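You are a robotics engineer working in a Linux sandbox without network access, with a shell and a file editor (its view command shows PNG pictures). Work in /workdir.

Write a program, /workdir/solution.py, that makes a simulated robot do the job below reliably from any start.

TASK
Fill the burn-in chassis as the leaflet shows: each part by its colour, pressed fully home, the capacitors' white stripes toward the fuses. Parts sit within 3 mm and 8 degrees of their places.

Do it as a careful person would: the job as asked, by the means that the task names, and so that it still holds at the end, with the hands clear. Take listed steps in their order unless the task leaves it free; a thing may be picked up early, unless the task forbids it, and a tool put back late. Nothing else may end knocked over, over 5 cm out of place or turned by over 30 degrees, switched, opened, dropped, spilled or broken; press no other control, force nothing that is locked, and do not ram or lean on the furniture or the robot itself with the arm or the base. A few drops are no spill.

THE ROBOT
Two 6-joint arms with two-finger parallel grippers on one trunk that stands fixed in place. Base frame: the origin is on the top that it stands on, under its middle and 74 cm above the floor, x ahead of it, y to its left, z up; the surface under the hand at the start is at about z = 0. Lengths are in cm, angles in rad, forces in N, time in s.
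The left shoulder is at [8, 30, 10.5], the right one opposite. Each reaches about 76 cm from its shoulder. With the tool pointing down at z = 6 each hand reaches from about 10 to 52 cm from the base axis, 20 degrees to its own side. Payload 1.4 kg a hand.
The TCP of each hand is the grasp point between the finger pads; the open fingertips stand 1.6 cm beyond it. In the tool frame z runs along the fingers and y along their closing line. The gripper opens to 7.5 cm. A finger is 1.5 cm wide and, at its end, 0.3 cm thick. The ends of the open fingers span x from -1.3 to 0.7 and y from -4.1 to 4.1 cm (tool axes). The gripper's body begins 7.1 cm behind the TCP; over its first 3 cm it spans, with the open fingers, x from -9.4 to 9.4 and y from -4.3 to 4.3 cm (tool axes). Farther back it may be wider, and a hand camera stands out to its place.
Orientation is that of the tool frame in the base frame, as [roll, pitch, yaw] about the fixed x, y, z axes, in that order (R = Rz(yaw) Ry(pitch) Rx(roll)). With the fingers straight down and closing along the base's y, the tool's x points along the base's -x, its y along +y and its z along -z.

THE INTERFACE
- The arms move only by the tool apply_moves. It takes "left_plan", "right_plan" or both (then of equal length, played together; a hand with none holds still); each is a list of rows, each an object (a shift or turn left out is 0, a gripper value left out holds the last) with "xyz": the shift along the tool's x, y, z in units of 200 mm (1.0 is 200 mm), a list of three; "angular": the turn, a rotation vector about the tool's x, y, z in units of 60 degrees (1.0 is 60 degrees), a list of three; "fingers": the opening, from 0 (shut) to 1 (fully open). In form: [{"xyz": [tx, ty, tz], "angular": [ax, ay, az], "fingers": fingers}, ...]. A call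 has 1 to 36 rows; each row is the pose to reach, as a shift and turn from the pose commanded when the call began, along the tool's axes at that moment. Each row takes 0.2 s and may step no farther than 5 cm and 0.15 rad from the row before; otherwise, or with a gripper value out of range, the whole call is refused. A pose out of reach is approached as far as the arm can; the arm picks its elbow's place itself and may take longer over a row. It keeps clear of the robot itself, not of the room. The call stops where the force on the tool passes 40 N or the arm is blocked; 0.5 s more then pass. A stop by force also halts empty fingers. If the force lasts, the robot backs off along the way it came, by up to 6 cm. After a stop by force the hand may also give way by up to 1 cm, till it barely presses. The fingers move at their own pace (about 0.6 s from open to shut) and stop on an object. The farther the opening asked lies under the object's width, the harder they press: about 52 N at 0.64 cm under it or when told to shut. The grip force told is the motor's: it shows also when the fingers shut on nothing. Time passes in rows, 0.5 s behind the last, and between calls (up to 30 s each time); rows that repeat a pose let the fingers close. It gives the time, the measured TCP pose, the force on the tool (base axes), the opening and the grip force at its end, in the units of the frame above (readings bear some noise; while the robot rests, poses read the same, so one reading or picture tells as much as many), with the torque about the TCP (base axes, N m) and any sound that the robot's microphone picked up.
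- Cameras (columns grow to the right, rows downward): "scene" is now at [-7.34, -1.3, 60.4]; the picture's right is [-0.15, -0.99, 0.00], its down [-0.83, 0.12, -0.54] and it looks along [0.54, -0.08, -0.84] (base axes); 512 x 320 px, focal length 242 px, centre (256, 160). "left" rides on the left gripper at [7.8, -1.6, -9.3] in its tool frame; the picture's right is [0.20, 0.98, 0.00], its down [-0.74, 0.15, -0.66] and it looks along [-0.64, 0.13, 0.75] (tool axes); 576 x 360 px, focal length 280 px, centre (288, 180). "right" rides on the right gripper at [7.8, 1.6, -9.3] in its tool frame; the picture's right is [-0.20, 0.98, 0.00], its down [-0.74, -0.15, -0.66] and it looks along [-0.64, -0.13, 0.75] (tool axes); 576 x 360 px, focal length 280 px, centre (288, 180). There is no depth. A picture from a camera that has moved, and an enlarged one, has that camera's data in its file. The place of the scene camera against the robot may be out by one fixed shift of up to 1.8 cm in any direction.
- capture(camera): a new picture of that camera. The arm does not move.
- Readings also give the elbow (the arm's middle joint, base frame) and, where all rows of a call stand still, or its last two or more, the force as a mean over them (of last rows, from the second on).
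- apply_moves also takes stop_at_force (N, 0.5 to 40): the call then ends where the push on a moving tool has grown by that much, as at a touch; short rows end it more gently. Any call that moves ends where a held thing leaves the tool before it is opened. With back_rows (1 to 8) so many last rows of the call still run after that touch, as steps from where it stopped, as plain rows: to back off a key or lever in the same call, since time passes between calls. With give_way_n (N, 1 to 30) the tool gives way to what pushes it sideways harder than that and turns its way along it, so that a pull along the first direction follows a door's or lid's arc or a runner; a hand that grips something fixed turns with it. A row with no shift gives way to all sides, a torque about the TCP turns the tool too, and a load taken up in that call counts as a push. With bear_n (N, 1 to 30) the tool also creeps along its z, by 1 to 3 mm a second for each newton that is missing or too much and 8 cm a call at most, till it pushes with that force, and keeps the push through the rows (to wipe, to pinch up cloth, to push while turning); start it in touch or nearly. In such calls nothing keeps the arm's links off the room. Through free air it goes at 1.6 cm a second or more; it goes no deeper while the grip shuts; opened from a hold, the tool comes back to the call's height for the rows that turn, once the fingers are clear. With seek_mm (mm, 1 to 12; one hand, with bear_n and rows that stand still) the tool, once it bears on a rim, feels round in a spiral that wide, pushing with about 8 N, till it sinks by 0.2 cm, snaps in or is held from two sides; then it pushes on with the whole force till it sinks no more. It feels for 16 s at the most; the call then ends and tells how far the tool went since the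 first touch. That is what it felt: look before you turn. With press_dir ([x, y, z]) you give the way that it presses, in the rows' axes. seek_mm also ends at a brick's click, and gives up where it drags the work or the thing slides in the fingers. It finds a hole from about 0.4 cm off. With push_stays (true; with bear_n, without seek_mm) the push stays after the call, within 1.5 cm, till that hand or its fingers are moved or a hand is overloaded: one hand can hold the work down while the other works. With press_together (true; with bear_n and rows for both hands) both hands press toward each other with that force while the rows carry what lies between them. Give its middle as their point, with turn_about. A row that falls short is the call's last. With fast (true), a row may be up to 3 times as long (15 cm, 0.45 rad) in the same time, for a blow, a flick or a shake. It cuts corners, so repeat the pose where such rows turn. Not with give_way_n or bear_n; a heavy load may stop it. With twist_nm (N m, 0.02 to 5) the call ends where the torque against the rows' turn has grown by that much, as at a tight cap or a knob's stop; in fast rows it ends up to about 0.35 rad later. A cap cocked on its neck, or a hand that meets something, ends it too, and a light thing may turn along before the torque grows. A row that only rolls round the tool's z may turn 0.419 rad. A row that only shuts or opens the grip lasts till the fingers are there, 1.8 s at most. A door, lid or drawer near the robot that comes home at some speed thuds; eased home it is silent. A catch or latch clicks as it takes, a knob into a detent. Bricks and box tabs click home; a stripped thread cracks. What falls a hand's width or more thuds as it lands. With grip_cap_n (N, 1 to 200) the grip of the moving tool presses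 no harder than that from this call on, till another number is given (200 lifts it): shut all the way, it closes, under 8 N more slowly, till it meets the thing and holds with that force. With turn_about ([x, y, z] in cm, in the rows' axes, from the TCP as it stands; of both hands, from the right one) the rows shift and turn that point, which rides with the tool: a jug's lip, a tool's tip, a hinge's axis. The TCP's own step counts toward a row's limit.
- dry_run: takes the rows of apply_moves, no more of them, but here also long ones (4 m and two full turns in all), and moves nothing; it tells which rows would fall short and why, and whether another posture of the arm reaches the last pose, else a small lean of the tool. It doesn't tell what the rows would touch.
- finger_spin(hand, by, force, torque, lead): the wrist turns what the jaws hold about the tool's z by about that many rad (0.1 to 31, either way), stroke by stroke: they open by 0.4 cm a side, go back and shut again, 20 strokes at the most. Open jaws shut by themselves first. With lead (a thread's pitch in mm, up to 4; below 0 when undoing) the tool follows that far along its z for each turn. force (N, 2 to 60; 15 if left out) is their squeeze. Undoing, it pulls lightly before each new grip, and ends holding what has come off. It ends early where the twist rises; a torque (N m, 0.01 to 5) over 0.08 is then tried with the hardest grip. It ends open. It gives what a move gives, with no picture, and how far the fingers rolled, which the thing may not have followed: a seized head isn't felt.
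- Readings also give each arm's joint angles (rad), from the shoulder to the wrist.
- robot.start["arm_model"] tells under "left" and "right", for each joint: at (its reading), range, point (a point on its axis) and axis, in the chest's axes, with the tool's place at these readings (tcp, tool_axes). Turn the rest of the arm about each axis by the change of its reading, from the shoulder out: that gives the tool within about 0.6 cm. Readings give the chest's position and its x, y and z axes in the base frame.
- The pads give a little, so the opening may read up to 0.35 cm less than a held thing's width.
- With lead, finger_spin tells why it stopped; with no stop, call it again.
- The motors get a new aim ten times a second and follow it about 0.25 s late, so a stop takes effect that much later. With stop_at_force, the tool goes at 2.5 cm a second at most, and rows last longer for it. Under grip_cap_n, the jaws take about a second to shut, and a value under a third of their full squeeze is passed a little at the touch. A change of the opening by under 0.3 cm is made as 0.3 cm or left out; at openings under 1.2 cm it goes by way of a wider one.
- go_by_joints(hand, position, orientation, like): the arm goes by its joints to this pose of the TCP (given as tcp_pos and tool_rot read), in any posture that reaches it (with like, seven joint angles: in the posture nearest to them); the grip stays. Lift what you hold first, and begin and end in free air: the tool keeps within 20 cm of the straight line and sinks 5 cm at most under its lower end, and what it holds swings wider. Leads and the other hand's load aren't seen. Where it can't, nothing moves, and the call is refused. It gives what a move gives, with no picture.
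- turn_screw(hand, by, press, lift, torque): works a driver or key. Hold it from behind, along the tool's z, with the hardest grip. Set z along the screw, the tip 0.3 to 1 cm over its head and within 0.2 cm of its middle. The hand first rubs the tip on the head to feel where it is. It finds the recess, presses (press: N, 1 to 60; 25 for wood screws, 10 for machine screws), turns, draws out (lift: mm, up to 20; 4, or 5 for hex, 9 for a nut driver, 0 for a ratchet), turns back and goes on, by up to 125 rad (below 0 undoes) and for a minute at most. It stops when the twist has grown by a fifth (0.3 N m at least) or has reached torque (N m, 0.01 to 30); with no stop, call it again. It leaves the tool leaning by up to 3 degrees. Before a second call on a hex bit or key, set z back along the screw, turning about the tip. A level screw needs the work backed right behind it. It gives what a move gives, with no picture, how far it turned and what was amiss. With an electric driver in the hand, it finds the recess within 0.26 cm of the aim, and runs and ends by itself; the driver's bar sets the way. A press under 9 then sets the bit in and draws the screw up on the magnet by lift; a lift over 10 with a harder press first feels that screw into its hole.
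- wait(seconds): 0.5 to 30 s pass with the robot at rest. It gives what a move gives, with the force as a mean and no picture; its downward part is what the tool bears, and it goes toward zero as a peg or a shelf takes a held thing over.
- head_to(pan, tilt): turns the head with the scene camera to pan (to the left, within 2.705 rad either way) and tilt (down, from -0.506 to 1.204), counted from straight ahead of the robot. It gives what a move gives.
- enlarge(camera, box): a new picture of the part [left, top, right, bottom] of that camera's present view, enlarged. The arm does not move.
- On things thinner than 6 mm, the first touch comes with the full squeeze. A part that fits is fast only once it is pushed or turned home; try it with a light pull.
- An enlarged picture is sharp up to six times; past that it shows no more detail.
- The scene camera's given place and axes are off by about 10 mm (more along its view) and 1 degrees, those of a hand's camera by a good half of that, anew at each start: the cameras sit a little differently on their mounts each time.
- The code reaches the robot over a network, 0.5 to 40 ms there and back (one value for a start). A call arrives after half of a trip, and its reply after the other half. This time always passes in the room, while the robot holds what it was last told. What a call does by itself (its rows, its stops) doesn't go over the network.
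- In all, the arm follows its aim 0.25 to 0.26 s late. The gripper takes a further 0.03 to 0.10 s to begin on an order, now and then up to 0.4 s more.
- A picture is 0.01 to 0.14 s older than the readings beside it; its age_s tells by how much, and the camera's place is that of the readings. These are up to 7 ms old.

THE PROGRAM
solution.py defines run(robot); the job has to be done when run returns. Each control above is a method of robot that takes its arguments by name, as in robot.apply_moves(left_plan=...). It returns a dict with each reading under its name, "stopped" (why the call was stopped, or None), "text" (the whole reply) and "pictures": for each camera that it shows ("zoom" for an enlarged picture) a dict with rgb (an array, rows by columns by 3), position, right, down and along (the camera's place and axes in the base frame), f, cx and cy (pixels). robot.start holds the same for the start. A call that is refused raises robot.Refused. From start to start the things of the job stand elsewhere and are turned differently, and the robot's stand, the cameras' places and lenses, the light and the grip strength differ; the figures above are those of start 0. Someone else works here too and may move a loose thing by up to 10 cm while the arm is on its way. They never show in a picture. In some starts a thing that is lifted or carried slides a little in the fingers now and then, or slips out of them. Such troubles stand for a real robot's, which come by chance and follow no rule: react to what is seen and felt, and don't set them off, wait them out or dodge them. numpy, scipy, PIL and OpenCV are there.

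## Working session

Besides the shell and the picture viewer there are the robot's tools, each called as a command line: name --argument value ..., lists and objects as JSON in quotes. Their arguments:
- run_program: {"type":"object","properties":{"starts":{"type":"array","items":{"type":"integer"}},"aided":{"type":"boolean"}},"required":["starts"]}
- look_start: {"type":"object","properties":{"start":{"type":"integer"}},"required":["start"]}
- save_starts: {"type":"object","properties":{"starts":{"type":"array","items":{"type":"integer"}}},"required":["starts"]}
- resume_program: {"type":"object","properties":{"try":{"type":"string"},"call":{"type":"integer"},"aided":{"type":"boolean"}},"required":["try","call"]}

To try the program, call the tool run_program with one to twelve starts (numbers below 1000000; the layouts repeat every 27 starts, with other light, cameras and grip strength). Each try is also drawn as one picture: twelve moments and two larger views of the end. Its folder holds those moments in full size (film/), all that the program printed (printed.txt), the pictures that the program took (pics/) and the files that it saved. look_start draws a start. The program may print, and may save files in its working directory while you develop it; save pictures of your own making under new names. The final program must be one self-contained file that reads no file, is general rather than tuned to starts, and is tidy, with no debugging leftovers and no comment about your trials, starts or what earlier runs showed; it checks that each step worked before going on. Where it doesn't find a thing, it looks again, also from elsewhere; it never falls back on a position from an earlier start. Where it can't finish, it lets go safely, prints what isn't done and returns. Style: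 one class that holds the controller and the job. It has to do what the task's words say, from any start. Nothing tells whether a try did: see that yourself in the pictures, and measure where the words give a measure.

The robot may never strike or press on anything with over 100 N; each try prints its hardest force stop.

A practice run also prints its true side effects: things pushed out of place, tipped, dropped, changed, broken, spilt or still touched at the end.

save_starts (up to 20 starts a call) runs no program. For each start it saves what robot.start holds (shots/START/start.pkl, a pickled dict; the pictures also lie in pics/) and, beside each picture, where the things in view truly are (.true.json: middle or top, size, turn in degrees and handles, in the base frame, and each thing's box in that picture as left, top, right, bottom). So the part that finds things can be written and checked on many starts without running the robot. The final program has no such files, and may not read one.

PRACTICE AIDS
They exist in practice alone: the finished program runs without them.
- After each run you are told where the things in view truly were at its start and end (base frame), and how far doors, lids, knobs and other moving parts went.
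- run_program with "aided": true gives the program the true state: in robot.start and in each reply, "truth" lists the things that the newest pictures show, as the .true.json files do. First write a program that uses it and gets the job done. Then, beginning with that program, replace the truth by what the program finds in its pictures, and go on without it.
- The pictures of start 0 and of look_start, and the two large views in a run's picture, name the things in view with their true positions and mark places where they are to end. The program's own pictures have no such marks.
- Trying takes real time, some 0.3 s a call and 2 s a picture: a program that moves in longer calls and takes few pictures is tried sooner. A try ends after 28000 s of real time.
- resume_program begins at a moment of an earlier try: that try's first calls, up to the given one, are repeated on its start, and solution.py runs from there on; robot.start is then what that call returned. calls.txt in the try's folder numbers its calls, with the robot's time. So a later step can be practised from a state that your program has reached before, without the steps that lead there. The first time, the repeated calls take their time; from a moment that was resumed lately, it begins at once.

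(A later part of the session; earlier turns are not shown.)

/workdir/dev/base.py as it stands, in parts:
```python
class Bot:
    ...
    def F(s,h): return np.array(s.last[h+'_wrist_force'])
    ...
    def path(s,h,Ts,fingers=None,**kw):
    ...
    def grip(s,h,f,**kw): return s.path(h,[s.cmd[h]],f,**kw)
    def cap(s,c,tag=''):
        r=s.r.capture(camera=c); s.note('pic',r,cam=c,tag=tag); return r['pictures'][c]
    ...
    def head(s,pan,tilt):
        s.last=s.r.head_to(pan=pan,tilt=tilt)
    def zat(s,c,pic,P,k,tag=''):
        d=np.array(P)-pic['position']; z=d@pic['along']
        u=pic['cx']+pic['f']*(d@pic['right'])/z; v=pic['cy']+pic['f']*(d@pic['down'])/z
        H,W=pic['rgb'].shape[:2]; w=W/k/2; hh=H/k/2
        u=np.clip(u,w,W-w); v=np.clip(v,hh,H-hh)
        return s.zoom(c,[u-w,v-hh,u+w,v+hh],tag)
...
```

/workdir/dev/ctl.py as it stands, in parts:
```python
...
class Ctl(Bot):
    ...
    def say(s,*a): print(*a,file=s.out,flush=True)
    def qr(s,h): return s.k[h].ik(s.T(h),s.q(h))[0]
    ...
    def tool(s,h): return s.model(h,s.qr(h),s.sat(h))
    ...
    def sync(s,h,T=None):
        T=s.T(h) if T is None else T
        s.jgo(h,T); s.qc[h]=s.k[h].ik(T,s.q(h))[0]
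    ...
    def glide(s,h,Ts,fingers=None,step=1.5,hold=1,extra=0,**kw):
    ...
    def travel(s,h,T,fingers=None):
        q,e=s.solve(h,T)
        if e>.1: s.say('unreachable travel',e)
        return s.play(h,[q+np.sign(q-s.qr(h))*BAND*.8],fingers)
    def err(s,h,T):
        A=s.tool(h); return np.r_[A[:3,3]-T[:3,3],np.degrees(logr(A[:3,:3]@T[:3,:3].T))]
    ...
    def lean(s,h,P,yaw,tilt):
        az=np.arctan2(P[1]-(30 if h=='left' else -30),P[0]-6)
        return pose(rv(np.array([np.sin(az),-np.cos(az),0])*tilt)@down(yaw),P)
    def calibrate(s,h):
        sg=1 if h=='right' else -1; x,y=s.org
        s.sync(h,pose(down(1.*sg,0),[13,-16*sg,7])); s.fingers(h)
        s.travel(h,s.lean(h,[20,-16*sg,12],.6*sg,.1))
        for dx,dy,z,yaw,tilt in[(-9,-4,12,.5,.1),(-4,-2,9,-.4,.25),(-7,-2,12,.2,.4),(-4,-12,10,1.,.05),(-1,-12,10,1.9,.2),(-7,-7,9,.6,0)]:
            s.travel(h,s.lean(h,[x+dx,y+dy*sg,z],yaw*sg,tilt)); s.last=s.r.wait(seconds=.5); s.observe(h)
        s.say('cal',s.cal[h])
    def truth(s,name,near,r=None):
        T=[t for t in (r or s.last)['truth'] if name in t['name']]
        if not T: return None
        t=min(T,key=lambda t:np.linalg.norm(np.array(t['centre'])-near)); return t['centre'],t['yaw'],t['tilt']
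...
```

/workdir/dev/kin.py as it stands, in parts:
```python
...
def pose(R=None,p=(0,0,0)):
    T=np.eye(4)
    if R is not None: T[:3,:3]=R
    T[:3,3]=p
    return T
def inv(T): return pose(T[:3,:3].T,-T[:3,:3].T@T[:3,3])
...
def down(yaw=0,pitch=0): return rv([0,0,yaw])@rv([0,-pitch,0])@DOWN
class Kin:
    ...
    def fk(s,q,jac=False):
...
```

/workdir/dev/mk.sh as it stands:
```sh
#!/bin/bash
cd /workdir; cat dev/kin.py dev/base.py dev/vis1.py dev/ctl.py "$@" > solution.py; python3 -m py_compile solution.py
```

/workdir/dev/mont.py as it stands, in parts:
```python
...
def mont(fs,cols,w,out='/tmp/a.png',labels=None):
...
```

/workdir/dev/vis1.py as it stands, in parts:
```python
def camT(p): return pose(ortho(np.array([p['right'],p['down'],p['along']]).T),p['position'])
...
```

```bash
cd /workdir
python3 - <<'E'
import json,glob,numpy as np
for s in range(27):
    T={}
    for f in glob.glob(f'shots/{s}/pics/*.true.json'):
        d=json.load(open(f)); d=d if isinstance(d,list) else d['things']
        for t in d: T[(t['name'],tuple(t['centre']))]=t
    T=list(T.values()); c=[t for t in T if 'chassis' in t['name']][0]['centre']; lf=[t for t in T if 'leaflet' in t['name']]
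    P=[t for t in T if 'burn' not in t['name']]; o=[]; nl=0;nu=0
    for t in P:
        k=t['name'].split()[-1][:3]; x,y,z=np.array(t['centre'])-[c[0],c[1],0]; ti=t['tilt']; zt=t['foot_top_z'][1]
        flat=abs(ti-90)<=4 and z<(2.25 if k in('cap','rel') else 1.5)
        inh=ti<3 and z>2.95
        if inh: nu+=1
        if flat and -17<x<15 and abs(y)<36 and abs(y)>14.2: nl+=1; continue
        if inh and (k=='cap' or t['yaw']==-90): 
            if k=='cap': o.append(f"[C {x:.0f},{y:.0f} y{t['yaw']:.0f}]")
            continue
        o.append(f"{k}({x:.1f},{y:.1f},{z:.1f} y{t['yaw']:.0f} t{ti})")
    print(s,c[:2],len(P),'up',nu,'flat',nl,' '.join(o))
E
```

```text
0 [37.5, -6.0] 13 up 4 flat 7 lin(16.0,-31.7,1.2 y73 t109) fus(-5.5,15.8,2.0 y-179 t47)
1 [37.5, -16.0] 13 up 4 flat 6 [C 9,-25 y-90] rel(16.9,22.5,1.3 y12 t90) lin(15.1,-37.1,1.1 y-114 t83) fus(-18.8,13.8,0.8 y171 t86)
2 [37.5, -6.0] 13 up 2 flat 8 cap(16.8,17.7,1.3 y-76 t90) cap(18.5,27.4,1.2 y-14 t90) rel(13.0,8.7,2.1 y-36 t90)
3 [37.5, -11.0] 13 up 7 flat 4 cap(18.9,20.2,1.3 y3 t90) [C 9,-19 y0] rel(12.7,10.5,2.1 y-91 t90)
4 [37.5, -6.0] 13 up 4 flat 7 cap(17.0,18.0,1.3 y-100 t90) rel(13.3,-11.2,2.1 y-105 t90)
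5 [37.5, -16.0] 13 up 4 flat 8 fus(-17.5,19.6,1.1 y-145 t97)
6 [37.5, -16.0] 13 up 3 flat 9 [C 9,-19 y0] fus(-19.1,23.6,0.5 y-41 t87)
7 [37.5, -11.0] 13 up 4 flat 7 cap(17.8,22.4,1.2 y50 t90) cap(8.5,-40.7,1.3 y-65 t90) fus(-8.5,26.8,3.2 y0 t0)
8 [37.5, -16.0] 13 up 2 flat 8 cap(23.4,26.1,1.3 y-37 t90) rel(12.8,13.5,2.1 y-73 t90) rel(0.1,-15.9,3.3 y12 t12)
9 [37.5, -16.0] 13 up 4 flat 8 fus(-8.8,20.3,3.2 y0 t0) fus(-18.3,25.1,0.8 y-62 t97)
10 [37.5, -11.0] 13 up 5 flat 5 [C 2,19 y65] [C 9,-19 y0] rel(12.2,5.0,2.1 y-118 t90) fus(-5.1,21.8,2.2 y-13 t39) fus(-18.5,17.7,0.8 y-144 t97)
11 [37.5, -16.0] 12 up 2 flat 8 cap(13.5,14.0,2.1 y153 t90) [C 9,-19 y0] rel(11.5,-4.0,2.1 y78 t90)
12 [37.5, -16.0] 13 up 2 flat 7 cap(13.3,-13.2,2.1 y155 t90) rel(18.8,17.9,1.3 y-88 t90) fus(-13.2,13.9,1.3 y-104 t87) fus(-18.7,20.2,0.7 y103 t69)
13 [37.5, -6.0] 13 up 4 flat 6 cap(17.7,18.8,1.3 y104 t90) cap(12.1,-8.6,2.1 y107 t90) rel(12.8,12.7,2.1 y-103 t90)
14 [37.5, -16.0] 13 up 4 flat 5 cap(4.9,24.9,2.7 y-31 t62) rel(12.0,11.5,2.1 y89 t90) rel(16.4,31.7,1.8 y49 t100) fus(-24.6,17.4,0.5 y135 t87)
15 [37.5, -16.0] 13 up 3 flat 6 cap(17.5,20.7,1.3 y84 t90) rel(11.9,21.8,2.6 y162 t103) rel(16.6,29.5,1.8 y134 t99) rel(12.8,-11.9,2.1 y-125 t90)Traceback (most recent call last):
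  File "<stdin>", line 7, in <module>
IndexError: list index out of range
```

```bash
cd /workdir; python3 - <<'E'
import json,glob,numpy as np
for s in range(16,27):
    T={}
    for f in glob.glob(f'shots/{s}/pics/*.true.json'):
        d=json.load(open(f)); d=d if isinstance(d,list) else d['things']
        for t in d: T[(t['name'],tuple(t['centre']))]=t
    T=list(T.values()); c=[t['centre'] for t in T if 'chassis' in t['name']]+[np.add(t['centre'],[1,0,0]) for t in T if 'board' in t['name']]
    if not c: print(s,'none'); continue
    c=c[0]
    P=[t for t in T if 'burn' not in t['name']]; o=[]; nl=0;nu=0
    for t in P:
        k=t['name'].split()[-1][:3]; x,y,z=np.array(t['centre'])-[c[0],c[1],0]; ti=t['tilt']; zt=t['foot_top_z'][1]
        flat=abs(ti-90)<=4 and z<(2.25 if k in('cap','rel') else 1.5)
        inh=ti<3 and z>2.95
        if inh: nu+=1
        if flat and -17<x<15 and abs(y)<36 and abs(y)>14.2: nl+=1; continue
        if inh and (k=='cap' or t['yaw']==-90): 
            if k=='cap': o.append(f"[C {x:.0f},{y:.0f} y{t['yaw']:.0f}]")
            continue
        o.append(f"{k}({x:.1f},{y:.1f},{z:.1f} y{t['yaw']:.0f} t{ti})")
    print(s,c[:2],len(P),'up',nu,'flat',nl,' '.join(o))
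E
python3 - <<'E'
import sys; sys.path.insert(0,'/workdir/dev'); from mont import mont
mont([f'/workdir/shots/{s}/pics/000_scene.png' for s in (8,14,15,16,17,20,22,24,26)],3,512,labels=[str(s) for s in (8,14,15,16,17,20,22,24,26)])
E
```

```text
16 none
17 [37.5, -16.0] 13 up 4 flat 7 cap(8.1,22.0,3.1 y-125 t89) rel(13.1,-2.9,2.1 y-12 t90)
18 [37.5, -11.0] 13 up 3 flat 8 [C 9,19 y-90] [C 9,-19 y0] lin(0.0,-27.4,3.1 y-18 t3) fus(-19.1,25.4,0.5 y-4 t87)
19 [37.5, -16.0] 13 up 3 flat 7 [C 1,25 y34] cap(12.7,-18.0,2.4 y0 t99) rel(12.2,12.2,2.1 y-167 t90) fus(-18.4,14.0,0.8 y137 t74)
20 [37.5, -6.0] 13 up 4 flat 5 cap(11.8,9.6,2.1 y-43 t90) cap(6.2,22.3,2.4 y-154 t100) [C 9,-19 y0] rel(12.8,2.8,2.1 y13 t90) rel(12.8,-9.4,2.1 y106 t90)
21 [37.5, -11.0] 13 up 3 flat 8 cap(11.6,-10.3,2.1 y-173 t90) fus(-5.8,21.0,3.1 y-11 t2) fus(-21.6,12.5,0.5 y172 t87)
22 [37.5, -16.0] 13 up 3 flat 9 [C 9,19 y-90] fus(-17.9,15.0,1.0 y-29 t96)
23 [32.5, -21.0] 11 up 1 flat 7 rel(12.3,11.9,2.1 y-18 t90) fus(-6.0,21.4,2.4 y0 t18) fus(-21.4,19.1,0.5 y28 t87)
24 none
25 [32.5, -11.0] 13 up 4 flat 4 cap(12.6,8.3,2.1 y-169 t90) cap(7.7,21.8,3.8 y8 t19) cap(5.3,-26.3,2.2 y126 t95) rel(-2.2,-21.1,2.5 y-40 t104) fus(-17.3,19.7,1.2 y-59 t104)
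26 [37.5, -11.0] 13 up 3 flat 8 cap(12.9,-14.1,2.1 y136 t90) rel(12.0,-4.3,2.1 y-51 t90)
```

View /tmp/a.png

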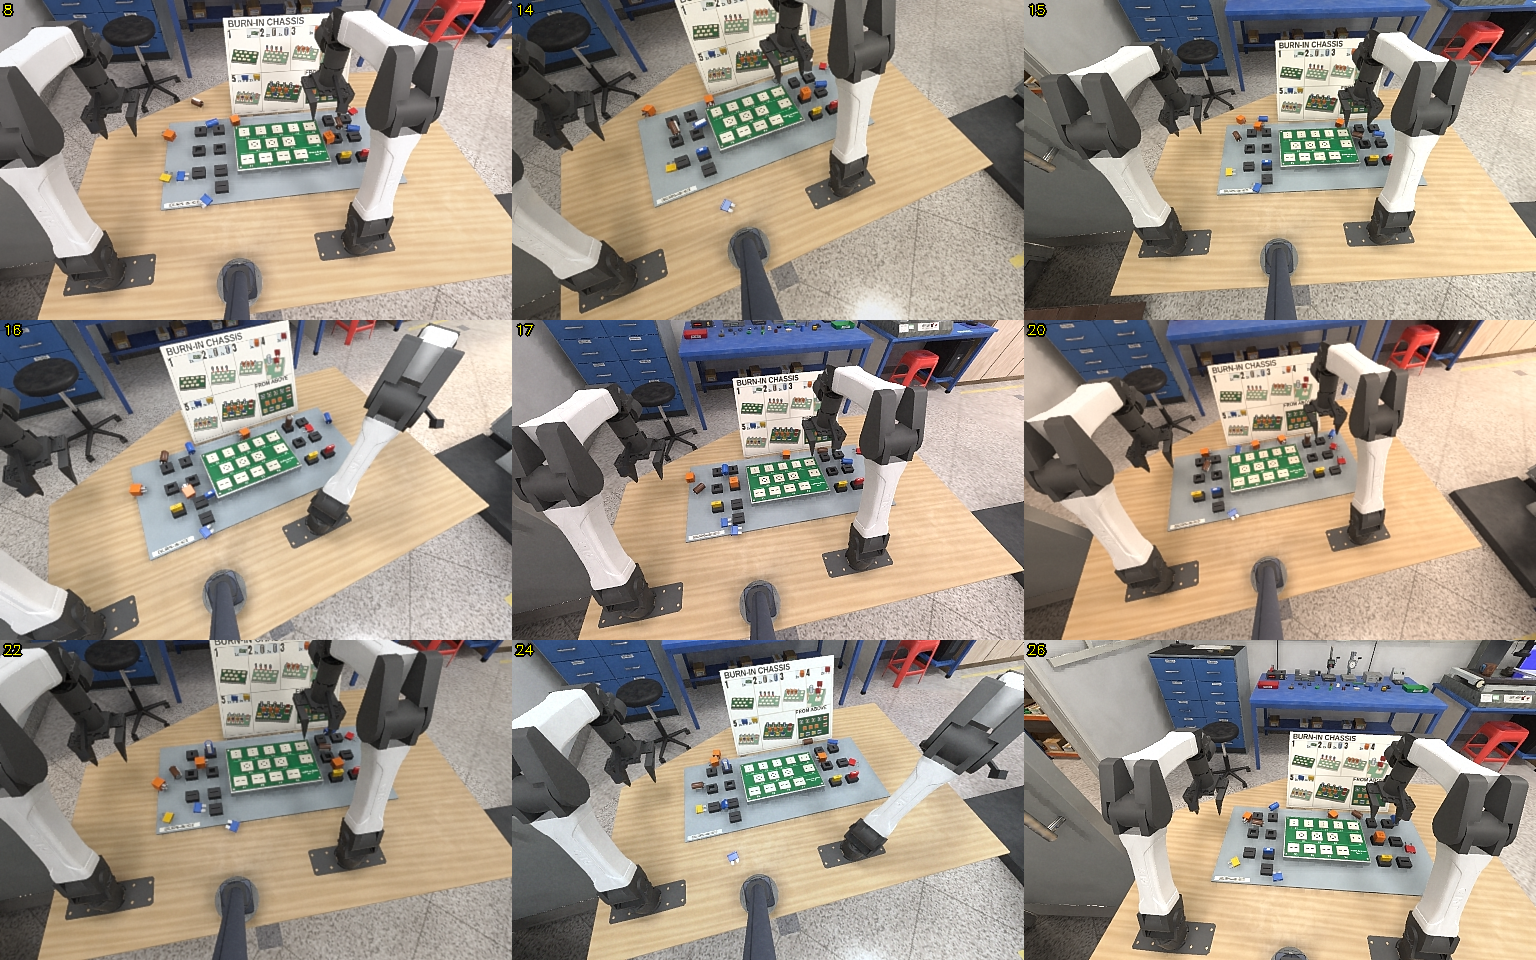

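```bash
cd /workdir; cat > dev/e10.py <<'E'
KP=np.array([80,80,80,40,10,10.])
SH={'cap':(3.8,1.25,4.8,.5),'rel':(3,1.35,4.1,.8),'fuse':(2.2,.45,3.4,.04),'link':(2.6,.6,4.2,.2)}
def job(b):
    st=pickle.load(open('/workdir/runs/010_start0/state.pkl','rb')); b.__dict__.update({k:st[k] for k in('cal','obs','M','org')})
    b.last=b.r.wait(seconds=.5); b.sync('right'); h='left'; b.sync(h); sc=b.cap('scene')
    def tr(name,P):
        c,y,t=b.truth(name,np.array(P)); return np.array(c),y,t
    def snap(tag):
        p=b.cap(h,tag); b.zat(h,p,(b.T(h)@[0,0,1.5,1])[:3],2.5,tag)
    W=28.8
    for n,(name,kind,P,pd,tp,a,zt,w) in enumerate((('yellow','fuse',[31.3,26.7,1.3],-33,0,.4,.95,4.6),('brown','cap',[42.6,25.7,2.1],45,.5,1.,1.2,4.2),('relay','rel',[51,20.1,2.1],1,.5,.9,1.3,4.4),('blue blade','fuse',[26.9,21,1.3],-118,.5,.4,1.,4.6))):
        Lb,hb,L,hp=SH[kind]; d=np.array([np.cos(np.radians(pd)),np.sin(np.radians(pd)),0])
        g=np.array(P)-d*(L/2-a); R=down(np.radians(pd),tp)
        dep=(g[2]-zt)/np.cos(tp); piv=np.array([-.1,0,1.6-dep]); G=pose(R,g-R@piv)
        b.travel(h,b.lean(h,g+[-2,0,9],np.radians(pd),.35),w/7.5); b.travel(h,G@pose(None,[0,0,-4])); snap('pre'); c,y,t=tr(name,P); b.say(name,c,y,t)
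        if np.linalg.norm(c-P)>.5: continue
        b.glide(h,G); b.say('at',b.err(h,G)); b.grip(h,0,grip_cap_n=15); b.last=b.r.wait(seconds=1)
        b.glide(h,b.lean(h,g+[-3,0,7],np.radians(pd),.35)); snap('held'); b.say('w',b.last[h+'_width'])
        phi=-np.pi/2+tp; t0=-.15; beta=.3; y0=5
        def at(th,tilt,gap=0):
            x=W-gap-max((Lb-a)*np.cos(th)+hb*np.sin(th),(L-a)*np.cos(th)+hp*np.sin(th)); R=down(0,tilt)
            return pose(R,np.array([x,y0,1.8+(L-a)*np.sin(th)+(hb-.5)*np.cos(th)])-R@piv)
        th0=np.pi/2+phi-t0
        b.travel(h,pose(None,[0,0,5])@at(th0,0,1.)); b.glide(h,at(th0,t0,.8)); b.grip(h,0,grip_cap_n=3); b.glide(h,at(th0,t0,0))
        b.say('start',np.degrees(th0),b.err(h,at(th0,t0)),tr(name,g),b.F(h))
        ths=np.linspace(th0,np.pi/2,13)
        for i in range(0,12,4):
            Ts=[at(t,t0+(beta-t0)*(t-th0)/(np.pi/2-th0)) for t in ths[i+1:i+5]]
            Jm=b.k[h].fk(b.qr(h),True)[1]; F=np.array([4. if i==0 else 3,0,0])
            b.glide(h,Ts,step=.5,extra=Jm[:3].T@F/100/KP); b.cap(h,'piv')
            b.say(round(90-np.degrees(ths[i+4])),b.err(h,Ts[-1]),tr(name,b.tool(h)[:3,3]),b.F(h),b.last[h+'_grasp_force'])
        b.zat('scene',sc,[W,y0,3],6)
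        b.grip(h,0,grip_cap_n=200); b.glide(h,pose(None,[-1.5,0,1])@b.tool(h)); b.glide(h,pose(None,[0,0,4])@b.tool(h)); snap('up'); A=b.tool(h); c,y,t=tr(name,A[:3,3])
        b.say('end',c,y,t,'in tool',(inv(A)@np.r_[c,1])[:3],'tilt',np.degrees(np.arccos(-A[2,2])),b.last[h+'_width'])
        S={'fuse':[32.2,4.8,6.4],'cap':[42.8,4.8,7.1],'rel':[37.4,2.1,6.8]}[kind]
        T=pose(None,np.array(S)-c)@A; b.travel(h,pose(None,[0,0,3])@T); b.glide(h,T); snap('hover'); b.zat('scene',sc,S,6); b.say('hover',tr(name,S))
        b.glide(h,pose(None,[0,0,3])@T)
        T=pose(down(0,-.1),[16+0*n,22-6*n,8]); b.travel(h,T); b.grip(h,0,grip_cap_n=3); b.glide(h,pose(down(0,.9),[16,22-6*n,4.5])); b.say('lay',tr(name,T[:3,3])); b.glide(h,pose(down(0,.5),[15,22-6*n,1.2]),step=.5); b.cap(h); b.say('lay',tr(name,T[:3,3]),b.F(h)); b.grip(h,.6); b.glide(h,pose(down(0,.3),[15,22-6*n,9])); snap('laid'); b.say('laid',tr(name,T[:3,3]))
E
dev/mk.sh dev/e10.py
```

```text
(no output)
```

resume_program --try "010_start0" --call 61 --aided true

```text
start 0: the program ran to its end; ended at 238 s after 177 calls; force stops 0; side effects: none; picture: runs/016_start0/film.png
truly, at the start (base frame, cm): blue plug-in capacitor middle [41.9, 12.6, 2.1], turned 155.0 degrees; brown plug-in capacitor middle [42.6, 25.7, 2.1], turned 135.0 degrees; brown plug-in capacitor middle [43.1, -26.2, 2.1], turned 7.0 degrees; blue plug-in capacitor middle [43.0, -36.1, 2.1], turned 147.0 degrees; orange plug-in relay middle [38.5, 13.0, 3.6], turned -90.0 degrees; orange plug-in relay middle [51.0, 20.1, 2.1], turned -89.0 degrees; orange plug-in relay middle [38.5, -25.0, 3.6], turned -90.0 degrees; red shorting link middle [53.5, -37.7, 1.2], turned 73.0 degrees; red shorting link middle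 [30.5, -31.5, 3.1], turned -90.0 degrees; yellow blade fuse middle [30.5, -25.0, 3.1], turned -90.0 degrees; blue blade fuse middle [32.0, 9.8, 2.0], turned -179.0 degrees; yellow blade fuse middle [31.3, 26.7, 1.3], turned -123.0 degrees; blue blade fuse middle [26.9, 21.0, 1.3], turned 152.0 degrees; burn-in chassis middle [37.5, -6.0, 2.5], turned -90.0 degrees; burn-in kit board middle [36.5, -6.0, 1.3], turned -90.0 degrees; burn-in leaflet middle [63.5, -13.0, 13.3], turned -90.0 degrees
truly, at the end (base frame, cm): blue plug-in capacitor middle [41.9, 12.6, 2.0], turned 155.0 degrees; brown plug-in capacitor middle [42.6, 25.7, 2.1], turned 135.0 degrees; brown plug-in capacitor middle [43.1, -26.2, 2.1], turned 7.0 degrees; blue plug-in capacitor middle [43.0, -36.1, 2.1], turned 147.0 degrees; orange plug-in relay middle [51.0, 20.1, 2.1], turned -89.0 degrees; orange plug-in relay middle [38.5, -25.0, 3.6], turned -90.0 degrees; red shorting link middle [30.5, -31.5, 3.1], turned -90.0 degrees; yellow blade fuse middle [30.5, -25.0, 3.1], turned -90.0 degrees; yellow blade fuse middle [14.6, 21.4, 0.5], turned -36.0 degrees; blue blade fuse middle [26.9, 21.0, 1.3], turned 152.0 degrees; burn-in chassis middle [37.5, -6.0, 2.5], turned -90.0 degrees; burn-in kit board middle [36.5, -6.0, 1.3], turned -90.0 degrees; burn-in leaflet middle [63.5, -13.0, 13.3], turned -90.0 degrees
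```

```bash
cd /workdir; cat runs/016_start0/out.txt | sed 's/array//' | cut -c1-230
```

```text
yellow [31.3 26.7  1.3] -123.0 87
at [-0.64  0.06 -0.01  0.25  1.8  -0.33]
w 3.05
start 8.594366926962348 [-0.46  0.27 -0.19  0.68  1.22 -0.27] (([27.1,  5.2,  1.7]), -90.0, 78) [-6.2  4.1 -1.9]
54 [ 0.24  0.31  0.13  0.85 -0.65  0.54] (([27.6,  5.2,  2.7]), -90.0, 44) [ 4.  -3.6  1.9] 3.7
27 [ 0.16  0.3   0.07  0.76 -0.63  0.63] (([28.1,  5.3,  3.2]), -90.0, 24) [ 4.1 -5.2  1.4] 4.3
0 [-0.23  0.35 -0.08  1.01  0.24  0.44] (([28.2,  5.3,  3.4]), -90.0, 14) [ 3.1 -4.1  1. ] 5.2
end [26.2  5.7  8.4] -90.0 12 in tool [0.36 0.09 2.58] tilt 16.83008724687841 2.99
hover (([32.1,  4.8,  6. ]), -90.0, 12)
lay (([16.9, 22.2,  3.5]), -91.0, 27)
lay (([16.9, 22.3,  3.5]), -91.0, 28) [ 1.4 -1.4  2.3]
laid (([14.6, 21.4,  0.5]), -36.0, 87)
brown [42.6 25.7  2.1] 135.0 90
at [ 0.55  1.57  6.61  1.03 -3.95  0.61]
w 0.0
start 37.24225668350351 [ 0.69  1.2   5.3   0.57 -4.46  0.45] (([42.6, 25.7,  2.1]), 135.0, 90) [-1.3  0.4  1.5]
35 [ 2.04  1.04  5.93  0.66 -8.14  1.38] (([42.6, 25.7,  2.1]), 135.0, 90) [ 4.8 -4.5  2.7] 7.7
18 [ 1.54  0.9   6.05  0.48 -7.46  1.18] (([42.6, 25.7,  2.1]), 135.0, 90) [ 5.5 -4.3  2.6] 7.5
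0 [ 1.56  0.98  6.32  0.65 -7.29  1.16] (([42.6, 25.7,  2.1]), 135.0, 90) [ 3.7 -4.8  3.4] 7.6
end [42.6 25.7  2.1] 135.0 90 in tool [ 1.43 18.49 30.01] tilt 35.15099994785527 0.0
unreachable travel 11.991578224186362
unreachable 11.327522101241312
hover (([42.6, 25.7,  2.1]), 135.0, 90)
unreachable 11.992551567893088
lay (([42.6, 25.7,  2.1]), 135.0, 90)
lay (([42.6, 25.7,  2.1]), 135.0, 90) [2.3 0.6 3. ]
laid (([42.6, 25.7,  2.1]), 135.0, 90)
relay [51.  20.1  2.1] -89.0 90
at [-0.36 16.73 -0.32 12.49 18.63  2.12]
w 0.04
start 37.24225668350351 [ 5.05 13.49  6.86  6.89  6.65  1.61] (([51. , 20.1,  2.1]), -89.0, 90) [ 2.9 -3.1  1. ]
35 [ 4.73 13.88  6.83  6.66 12.84  2.46] (([38.5, 13. ,  3.6]), -90.0, 0) [ 6.4 -1.8  2.9] 0.2
18 [ 6.02 15.04  8.63  5.47 13.95  3.46] (([38.5, 13. ,  3.6]), -90.0, 0) [ 4.8 -1.6  1.5] 0.1
0 [ 6.96 14.95  9.68  3.8  14.45  3.14] (([38.5, 13. ,  3.6]), -90.0, 0) [ 5.3 -1.9  4. ] 0.0
unreachable 7.600299417654573
end [38.5 13.   3.6] -90.0 0 in tool [  0.21 -11.69  12.64] tilt 6.643564764983216 0.04
unreachable travel 22.190228153927524
unreachable 17.584514554916513
hover (([38.5, 13. ,  3.6]), -90.0, 0)
unreachable 16.03904654404295
lay (([38.5, 13. ,  3.6]), -90.0, 0)
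lay (([38.5, 13. ,  3.6]), -90.0, 0) [ 1.1  0.  -3.1]
laid (([38.5, 13. ,  3.6]), -90.0, 0)
blue blade [26.9 21.   1.3] 152.0 87
at [-18.63 -25.86  11.74  39.89  31.54 156.84]
w 0.08
start 37.24225668350351 [-21.11  -3.28   8.22   5.74  -8.61  32.73] (([26.9, 21. ,  1.3]), 152.0, 87) [-1.7  0.3 -0.3]
35 [-16.27   0.37   5.94   5.13  -4.26  24.01] (([32. ,  9.8,  2. ]), -180.0, 47) [ 0.4  2.4 -2.9] 0.1
18 [-20.83  -2.41   8.51   4.59  -1.65  30.56] (([32. ,  9.8,  2. ]), -180.0, 47) [ 1.6  6.  -4.3] 0.0
0 [-15.13   0.35   6.46   2.65  -2.2   22.18] (([32. ,  9.8,  2. ]), -180.0, 47) [ 1.4  0.3 -2.2] 0.0
unreachable 6.386243894085831
end [32.   9.8  2. ] -180.0 47 in tool [-19.66  -1.84  20.7 ] tilt 18.022503653820678 0.08
unreachable travel 26.850107719113122
unreachable 11.371672521063143
hover (([32. ,  9.8,  2. ]), -180.0, 47)
unreachable 23.894684802939395
lay (([32. ,  9.8,  2. ]), -180.0, 47)
lay (([32. ,  9.8,  2. ]), -180.0, 47) [ 0.   5.7 14.5]
laid (([32. ,  9.8,  2. ]), -180.0, 47)
```

```bash
cd /workdir; python3 - <<'E'
import pickle,numpy as np
exec(open('dev/kin.py').read())
np.set_printoptions(suppress=True,linewidth=200,precision=2)
L=pickle.load(open('runs/016_start0/log.pkl','rb'))
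n=0
for i,e in enumerate(L):
    if e['kind']!='move': continue
    t=[l for l in e['r']['text'].split('\n') if not l.startswith(('left_','right_','chest','head','time','right j','left j'))]
    s=e['state']; d=np.array(s['left_tcp_pos'])-e['cmd']['left'][:3,3]
    if 85<s['time_s']<125: print(i,s['time_s'],s['left_tcp_pos'],d,s['left_joint angles'],t, e['r']['stopped'])
E
```

```text
33 85.4 [31.27, 3.59, 12.65] [-0.14 -0.07 -1.06] [0.831, 0.241, 0.0, 1.538, 1.112, 1.805, 0.782] [] None
34 87.3 [15.49, 21.58, 8.03] [ 0.22 -0.11  0.12] [0.513, -0.389, 0.0, 2.323, 1.237, 1.531, 0.469] [] None
35 88.5 [15.48, 21.57, 8.03] [ 0.21 -0.12  0.12] [0.513, -0.389, 0.0, 2.323, 1.237, 1.529, 0.469] [] None
36 90.7 [14.99, 21.03, 6.33] [ 0.22 -0.06  1.84] [1.161, -0.904, 0.0, 2.604, 1.119, 2.073, 1.051] ["left hand out of reach, approached as far as the arm can: row 8 (row 8: the arm would meet the robot's body; short by 0.8 cm and 0.14 rad)"] None
37 91.4 [15.04, 21.04, 6.34] [1.12 0.48 5.26] [1.161, -0.904, 0.0, 2.604, 1.119, 2.077, 1.052] ["left hand out of reach, approached as far as the arm can: row 1 (row 1: the arm would meet the robot's body; short by 0.7 cm and 0.14 rad)"] None
39 92.3 [15.01, 20.87, 6.4] [1.09 0.31 5.32] [1.176, -0.906, 0.0, 2.604, 1.117, 2.084, 1.07] [] None
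40 93.9 [15.04, 21.75, 14.4] [0.56 0.62 4.76] [0.899, -0.738, 0.0, 2.208, 1.382, 1.878, 0.829] [] None
43 96.0 [39.4, 25.7, 17.83] [-0.79  1.16  6.36] [0.026, -0.056, 0.0, 1.717, 1.011, 1.55, 0.768] [] None
44 97.1 [39.75, 22.85, 12.97] [-0.07  0.4   7.32] [0.314, 0.023, 0.0, 1.813, 0.932, 2.0, 0.983] [] None
47 99.5 [41.89, 25.37, 9.68] [0.8  0.76 7.83] [0.244, 0.079, 0.0, 1.899, 0.759, 2.03, 0.927] [] None
48 102.4 [41.92, 25.36, 9.55] [0.83 0.75 7.7 ] [0.246, 0.082, 0.0, 1.899, 0.756, 2.03, 0.927] [] None
49 105.8 [38.62, 25.79, 16.46] [0.93 1.07 6.9 ] [0.016, -0.112, 0.0, 1.834, 0.929, 1.532, 0.778] [] None
52 107.6 [24.13, 3.98, 16.09] [0.33 0.23 5.85] [0.892, 0.175, 0.0, 1.48, 1.361, 1.634, 0.843] [] None
53 110.0 [24.92, 5.02, 10.58] [0.84 0.87 6.38] [0.801, 0.26, 0.0, 1.611, 1.257, 1.525, 0.766] [] None
54 110.7 [24.9, 5.03, 10.51] [0.82 0.88 6.31] [0.801, 0.262, 0.0, 1.611, 1.257, 1.525, 0.766] [] None
55 112.2 [25.63, 5.08, 10.59] [0.74 0.91 6.41] [0.787, 0.283, 0.0, 1.581, 1.271, 1.529, 0.749] [] None
56 116.0 [27.53, 4.77, 12.11] [0.71 0.88 5.71] [0.826, 0.199, 0.0, 1.604, 1.183, 1.684, 0.801] [] None
58 120.1 [27.58, 4.63, 12.68] [0.56 0.86 5.72] [0.88, 0.119, 0.0, 1.681, 1.101, 1.792, 0.84] [] None
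60 124.1 [28.27, 4.67, 13.02] [0.58 0.94 5.84] [0.925, 0.054, 0.0, 1.756, 1.007, 1.918, 0.859] [] None
63 124.8 [28.3, 4.67, 13.03] [0.61 0.94 5.85] [0.925, 0.054, 0.0, 1.756, 1.005, 1.92, 0.859] [] None
```

```bash
cd /workdir
python3 - <<'E'
import sys,glob; sys.path.insert(0,'/workdir/dev'); from mont import mont
fs=sorted(glob.glob('/workdir/runs/016_start0/pics/*.png')); fs=[f for f in fs if int(f.split('/')[-1][:3])>61]
print([f.split('/')[-1] for f in fs][:30])
mont(fs[1:13],3,576)
E
```

```text
['072_scene.png', '076_scene.png', '079_left.png', '080_zoom.png', '086_left.png', '087_zoom.png', '094_left.png', '097_left.png', '099_left.png', '100_zoom.png', '105_left.png', '106_zoom.png', '109_left.png', '110_zoom.png', '111_zoom.png', '118_left.png', '122_left.png', '123_zoom.png', '126_left.png', '127_zoom.png', '134_left.png', '135_zoom.png', '142_left.png', '145_left.png', '147_left.png', '148_zoom.png', '153_left.png', '154_zoom.png', '157_left.png', '158_zoom.png']
```

View /tmp/a.png

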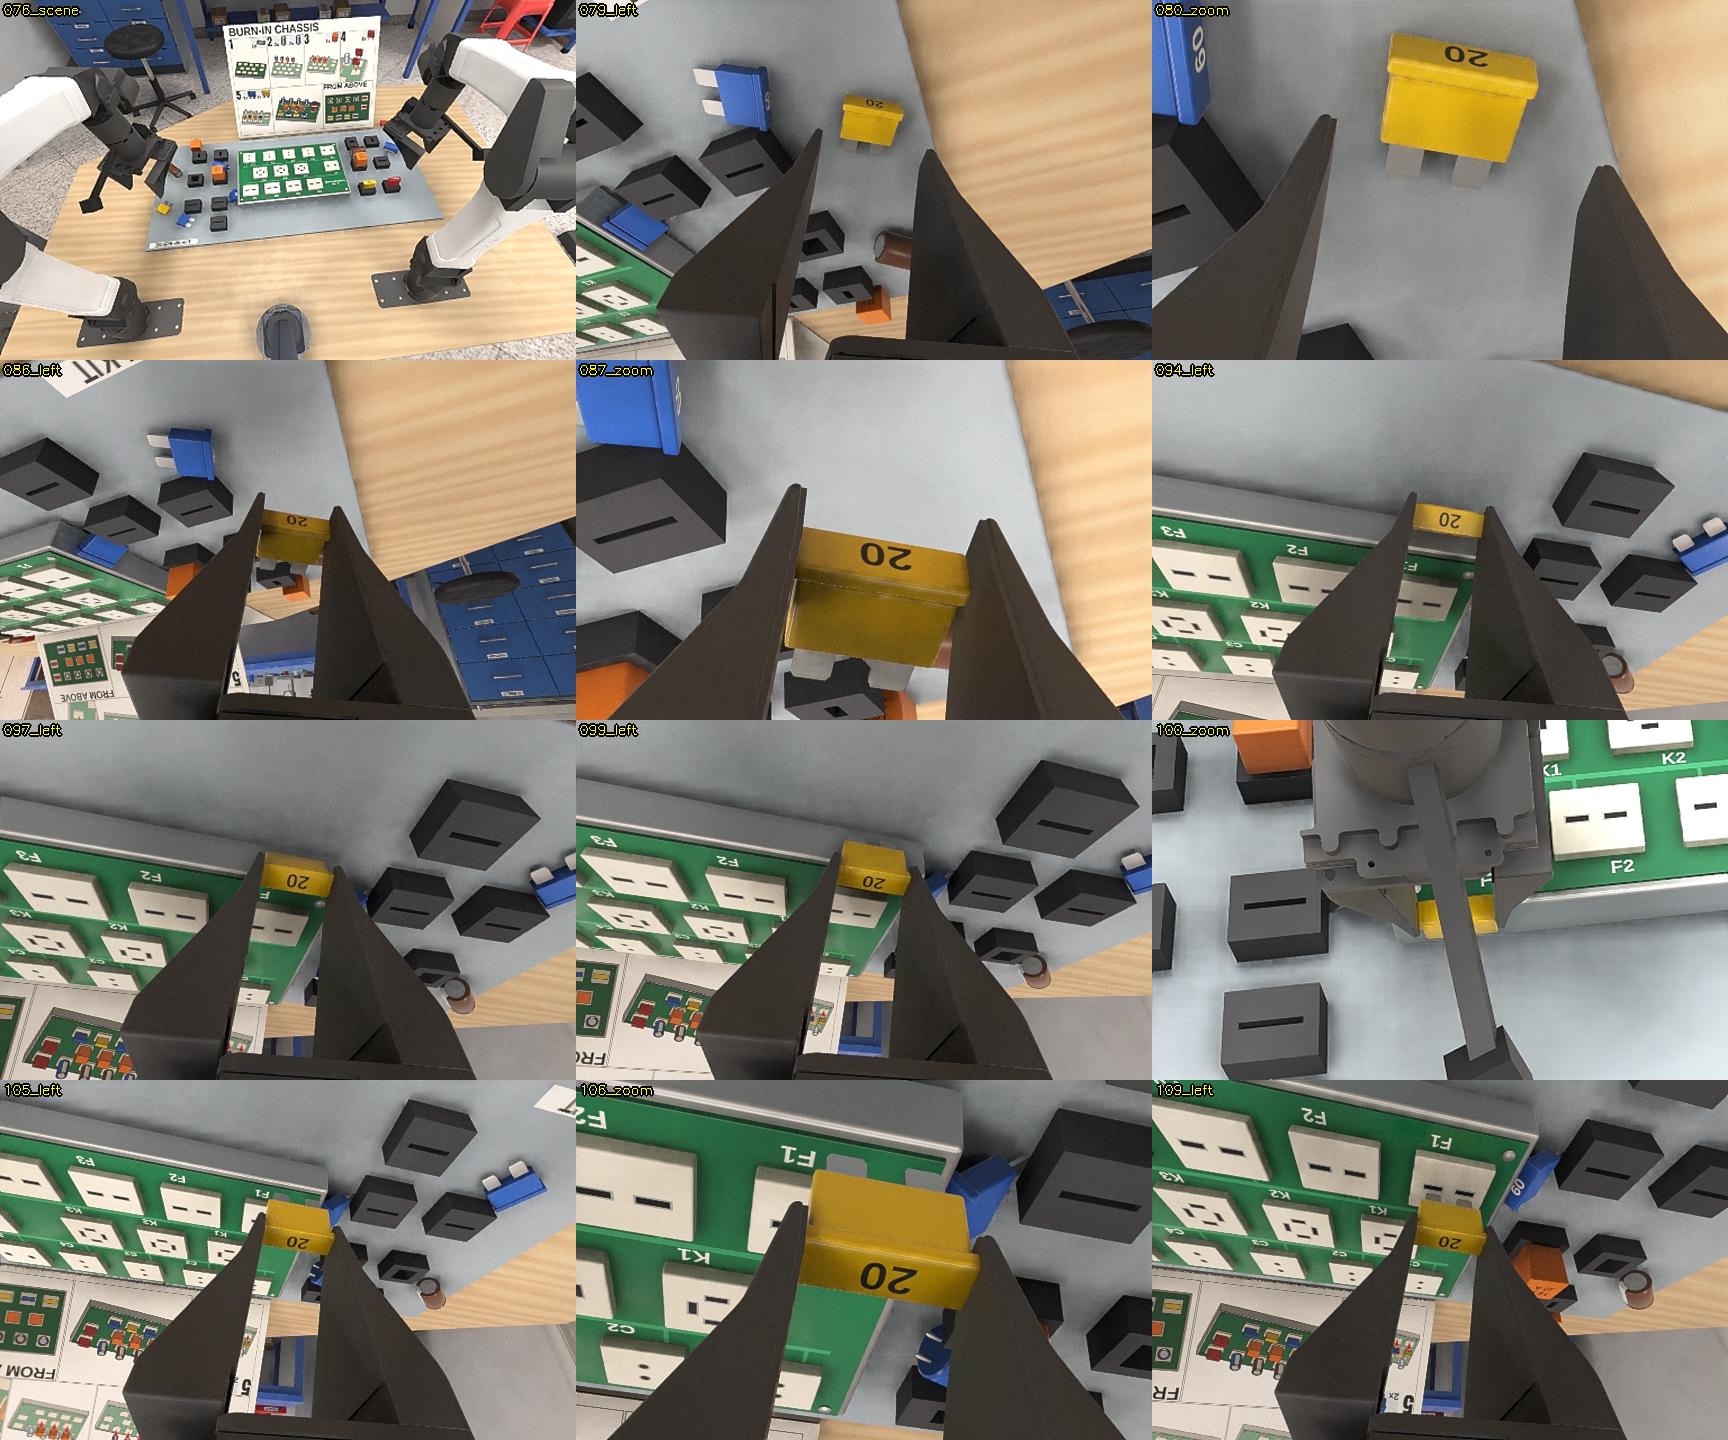

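```bash
cd /workdir; cat > dev/e11.py <<'E'
def job(b):
    for h,sg in(('left',1),('right',-1)):
        b.sync(h,pose(down(1.3*sg),[12,53*sg,14]))
    b.head(-.25,.9); p=b.cap('scene','first'); T=b.log[-1]['r']['truth']
    b.org=[t for t in T if 'chassis' in t['name']][0]['centre'][:2]; x,y=b.org
    b.head(float(np.arctan2(y,x+7)),.9); sc=b.cap('scene','full'); T=b.log[-1]['r']['truth']
    b.zat('scene',sc,[x,y,4],3,'chassis'); b.zat('scene',sc,[x+20,y-15,9],3,'leaflet')
    for dy in(22,-22): b.zat('scene',sc,[x-2,y+dy,1],1.9,'tile')
    P=[t for t in T if 'burn' not in t['name']]
    for i,t in enumerate(P): b.zat('scene',sc,t['centre'],6,f'z{i}')
    rng=np.random.default_rng(int(x*100+y*10+P[0]['centre'][0]*10))
    for h,sg in(('left',1),('right',-1)):
        b.calibrate(h)
        for i,t in enumerate(P):
            c=np.array(t['centre'])
            if (c[1]>y-3)!=(h=='left'): continue
            d=c[:2]-[6,30*sg]; r=np.linalg.norm(d); az=np.arctan2(d[1],d[0]); r2=min(max(r-4,17),41)
            G=b.lean(h,[6+r2*np.cos(az),30*sg+r2*np.sin(az),12],az+rng.uniform(-.9,.9),np.clip((r2-30)*.035,0,.4))
            try: b.sync(h,G)
            except Exception as e: b.say('refused',e); continue
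            p=b.cap(h,f'h{i}'); C=b.tool(h)@b.M[h]; b.log[-1]['C']=C
            q=(camT(p)@inv(C)@np.r_[c,1])[:3]; b.zat(h,p,q,2.2,f'hz{i}'); b.log[-1]['C']=C
        b.sync(h,pose(down(1.3*sg),[12,53*sg,14]))
    pickle.dump({k:getattr(b,k) for k in('cal','obs','M','org')}|dict(P=P),open('state.pkl','wb'))
E
sed -i "s/s.org=\[t for t in robot.start\['truth'\].*/s.org=None/" dev/ctl.py; dev/mk.sh dev/e11.py
```

```text
(no output)
```

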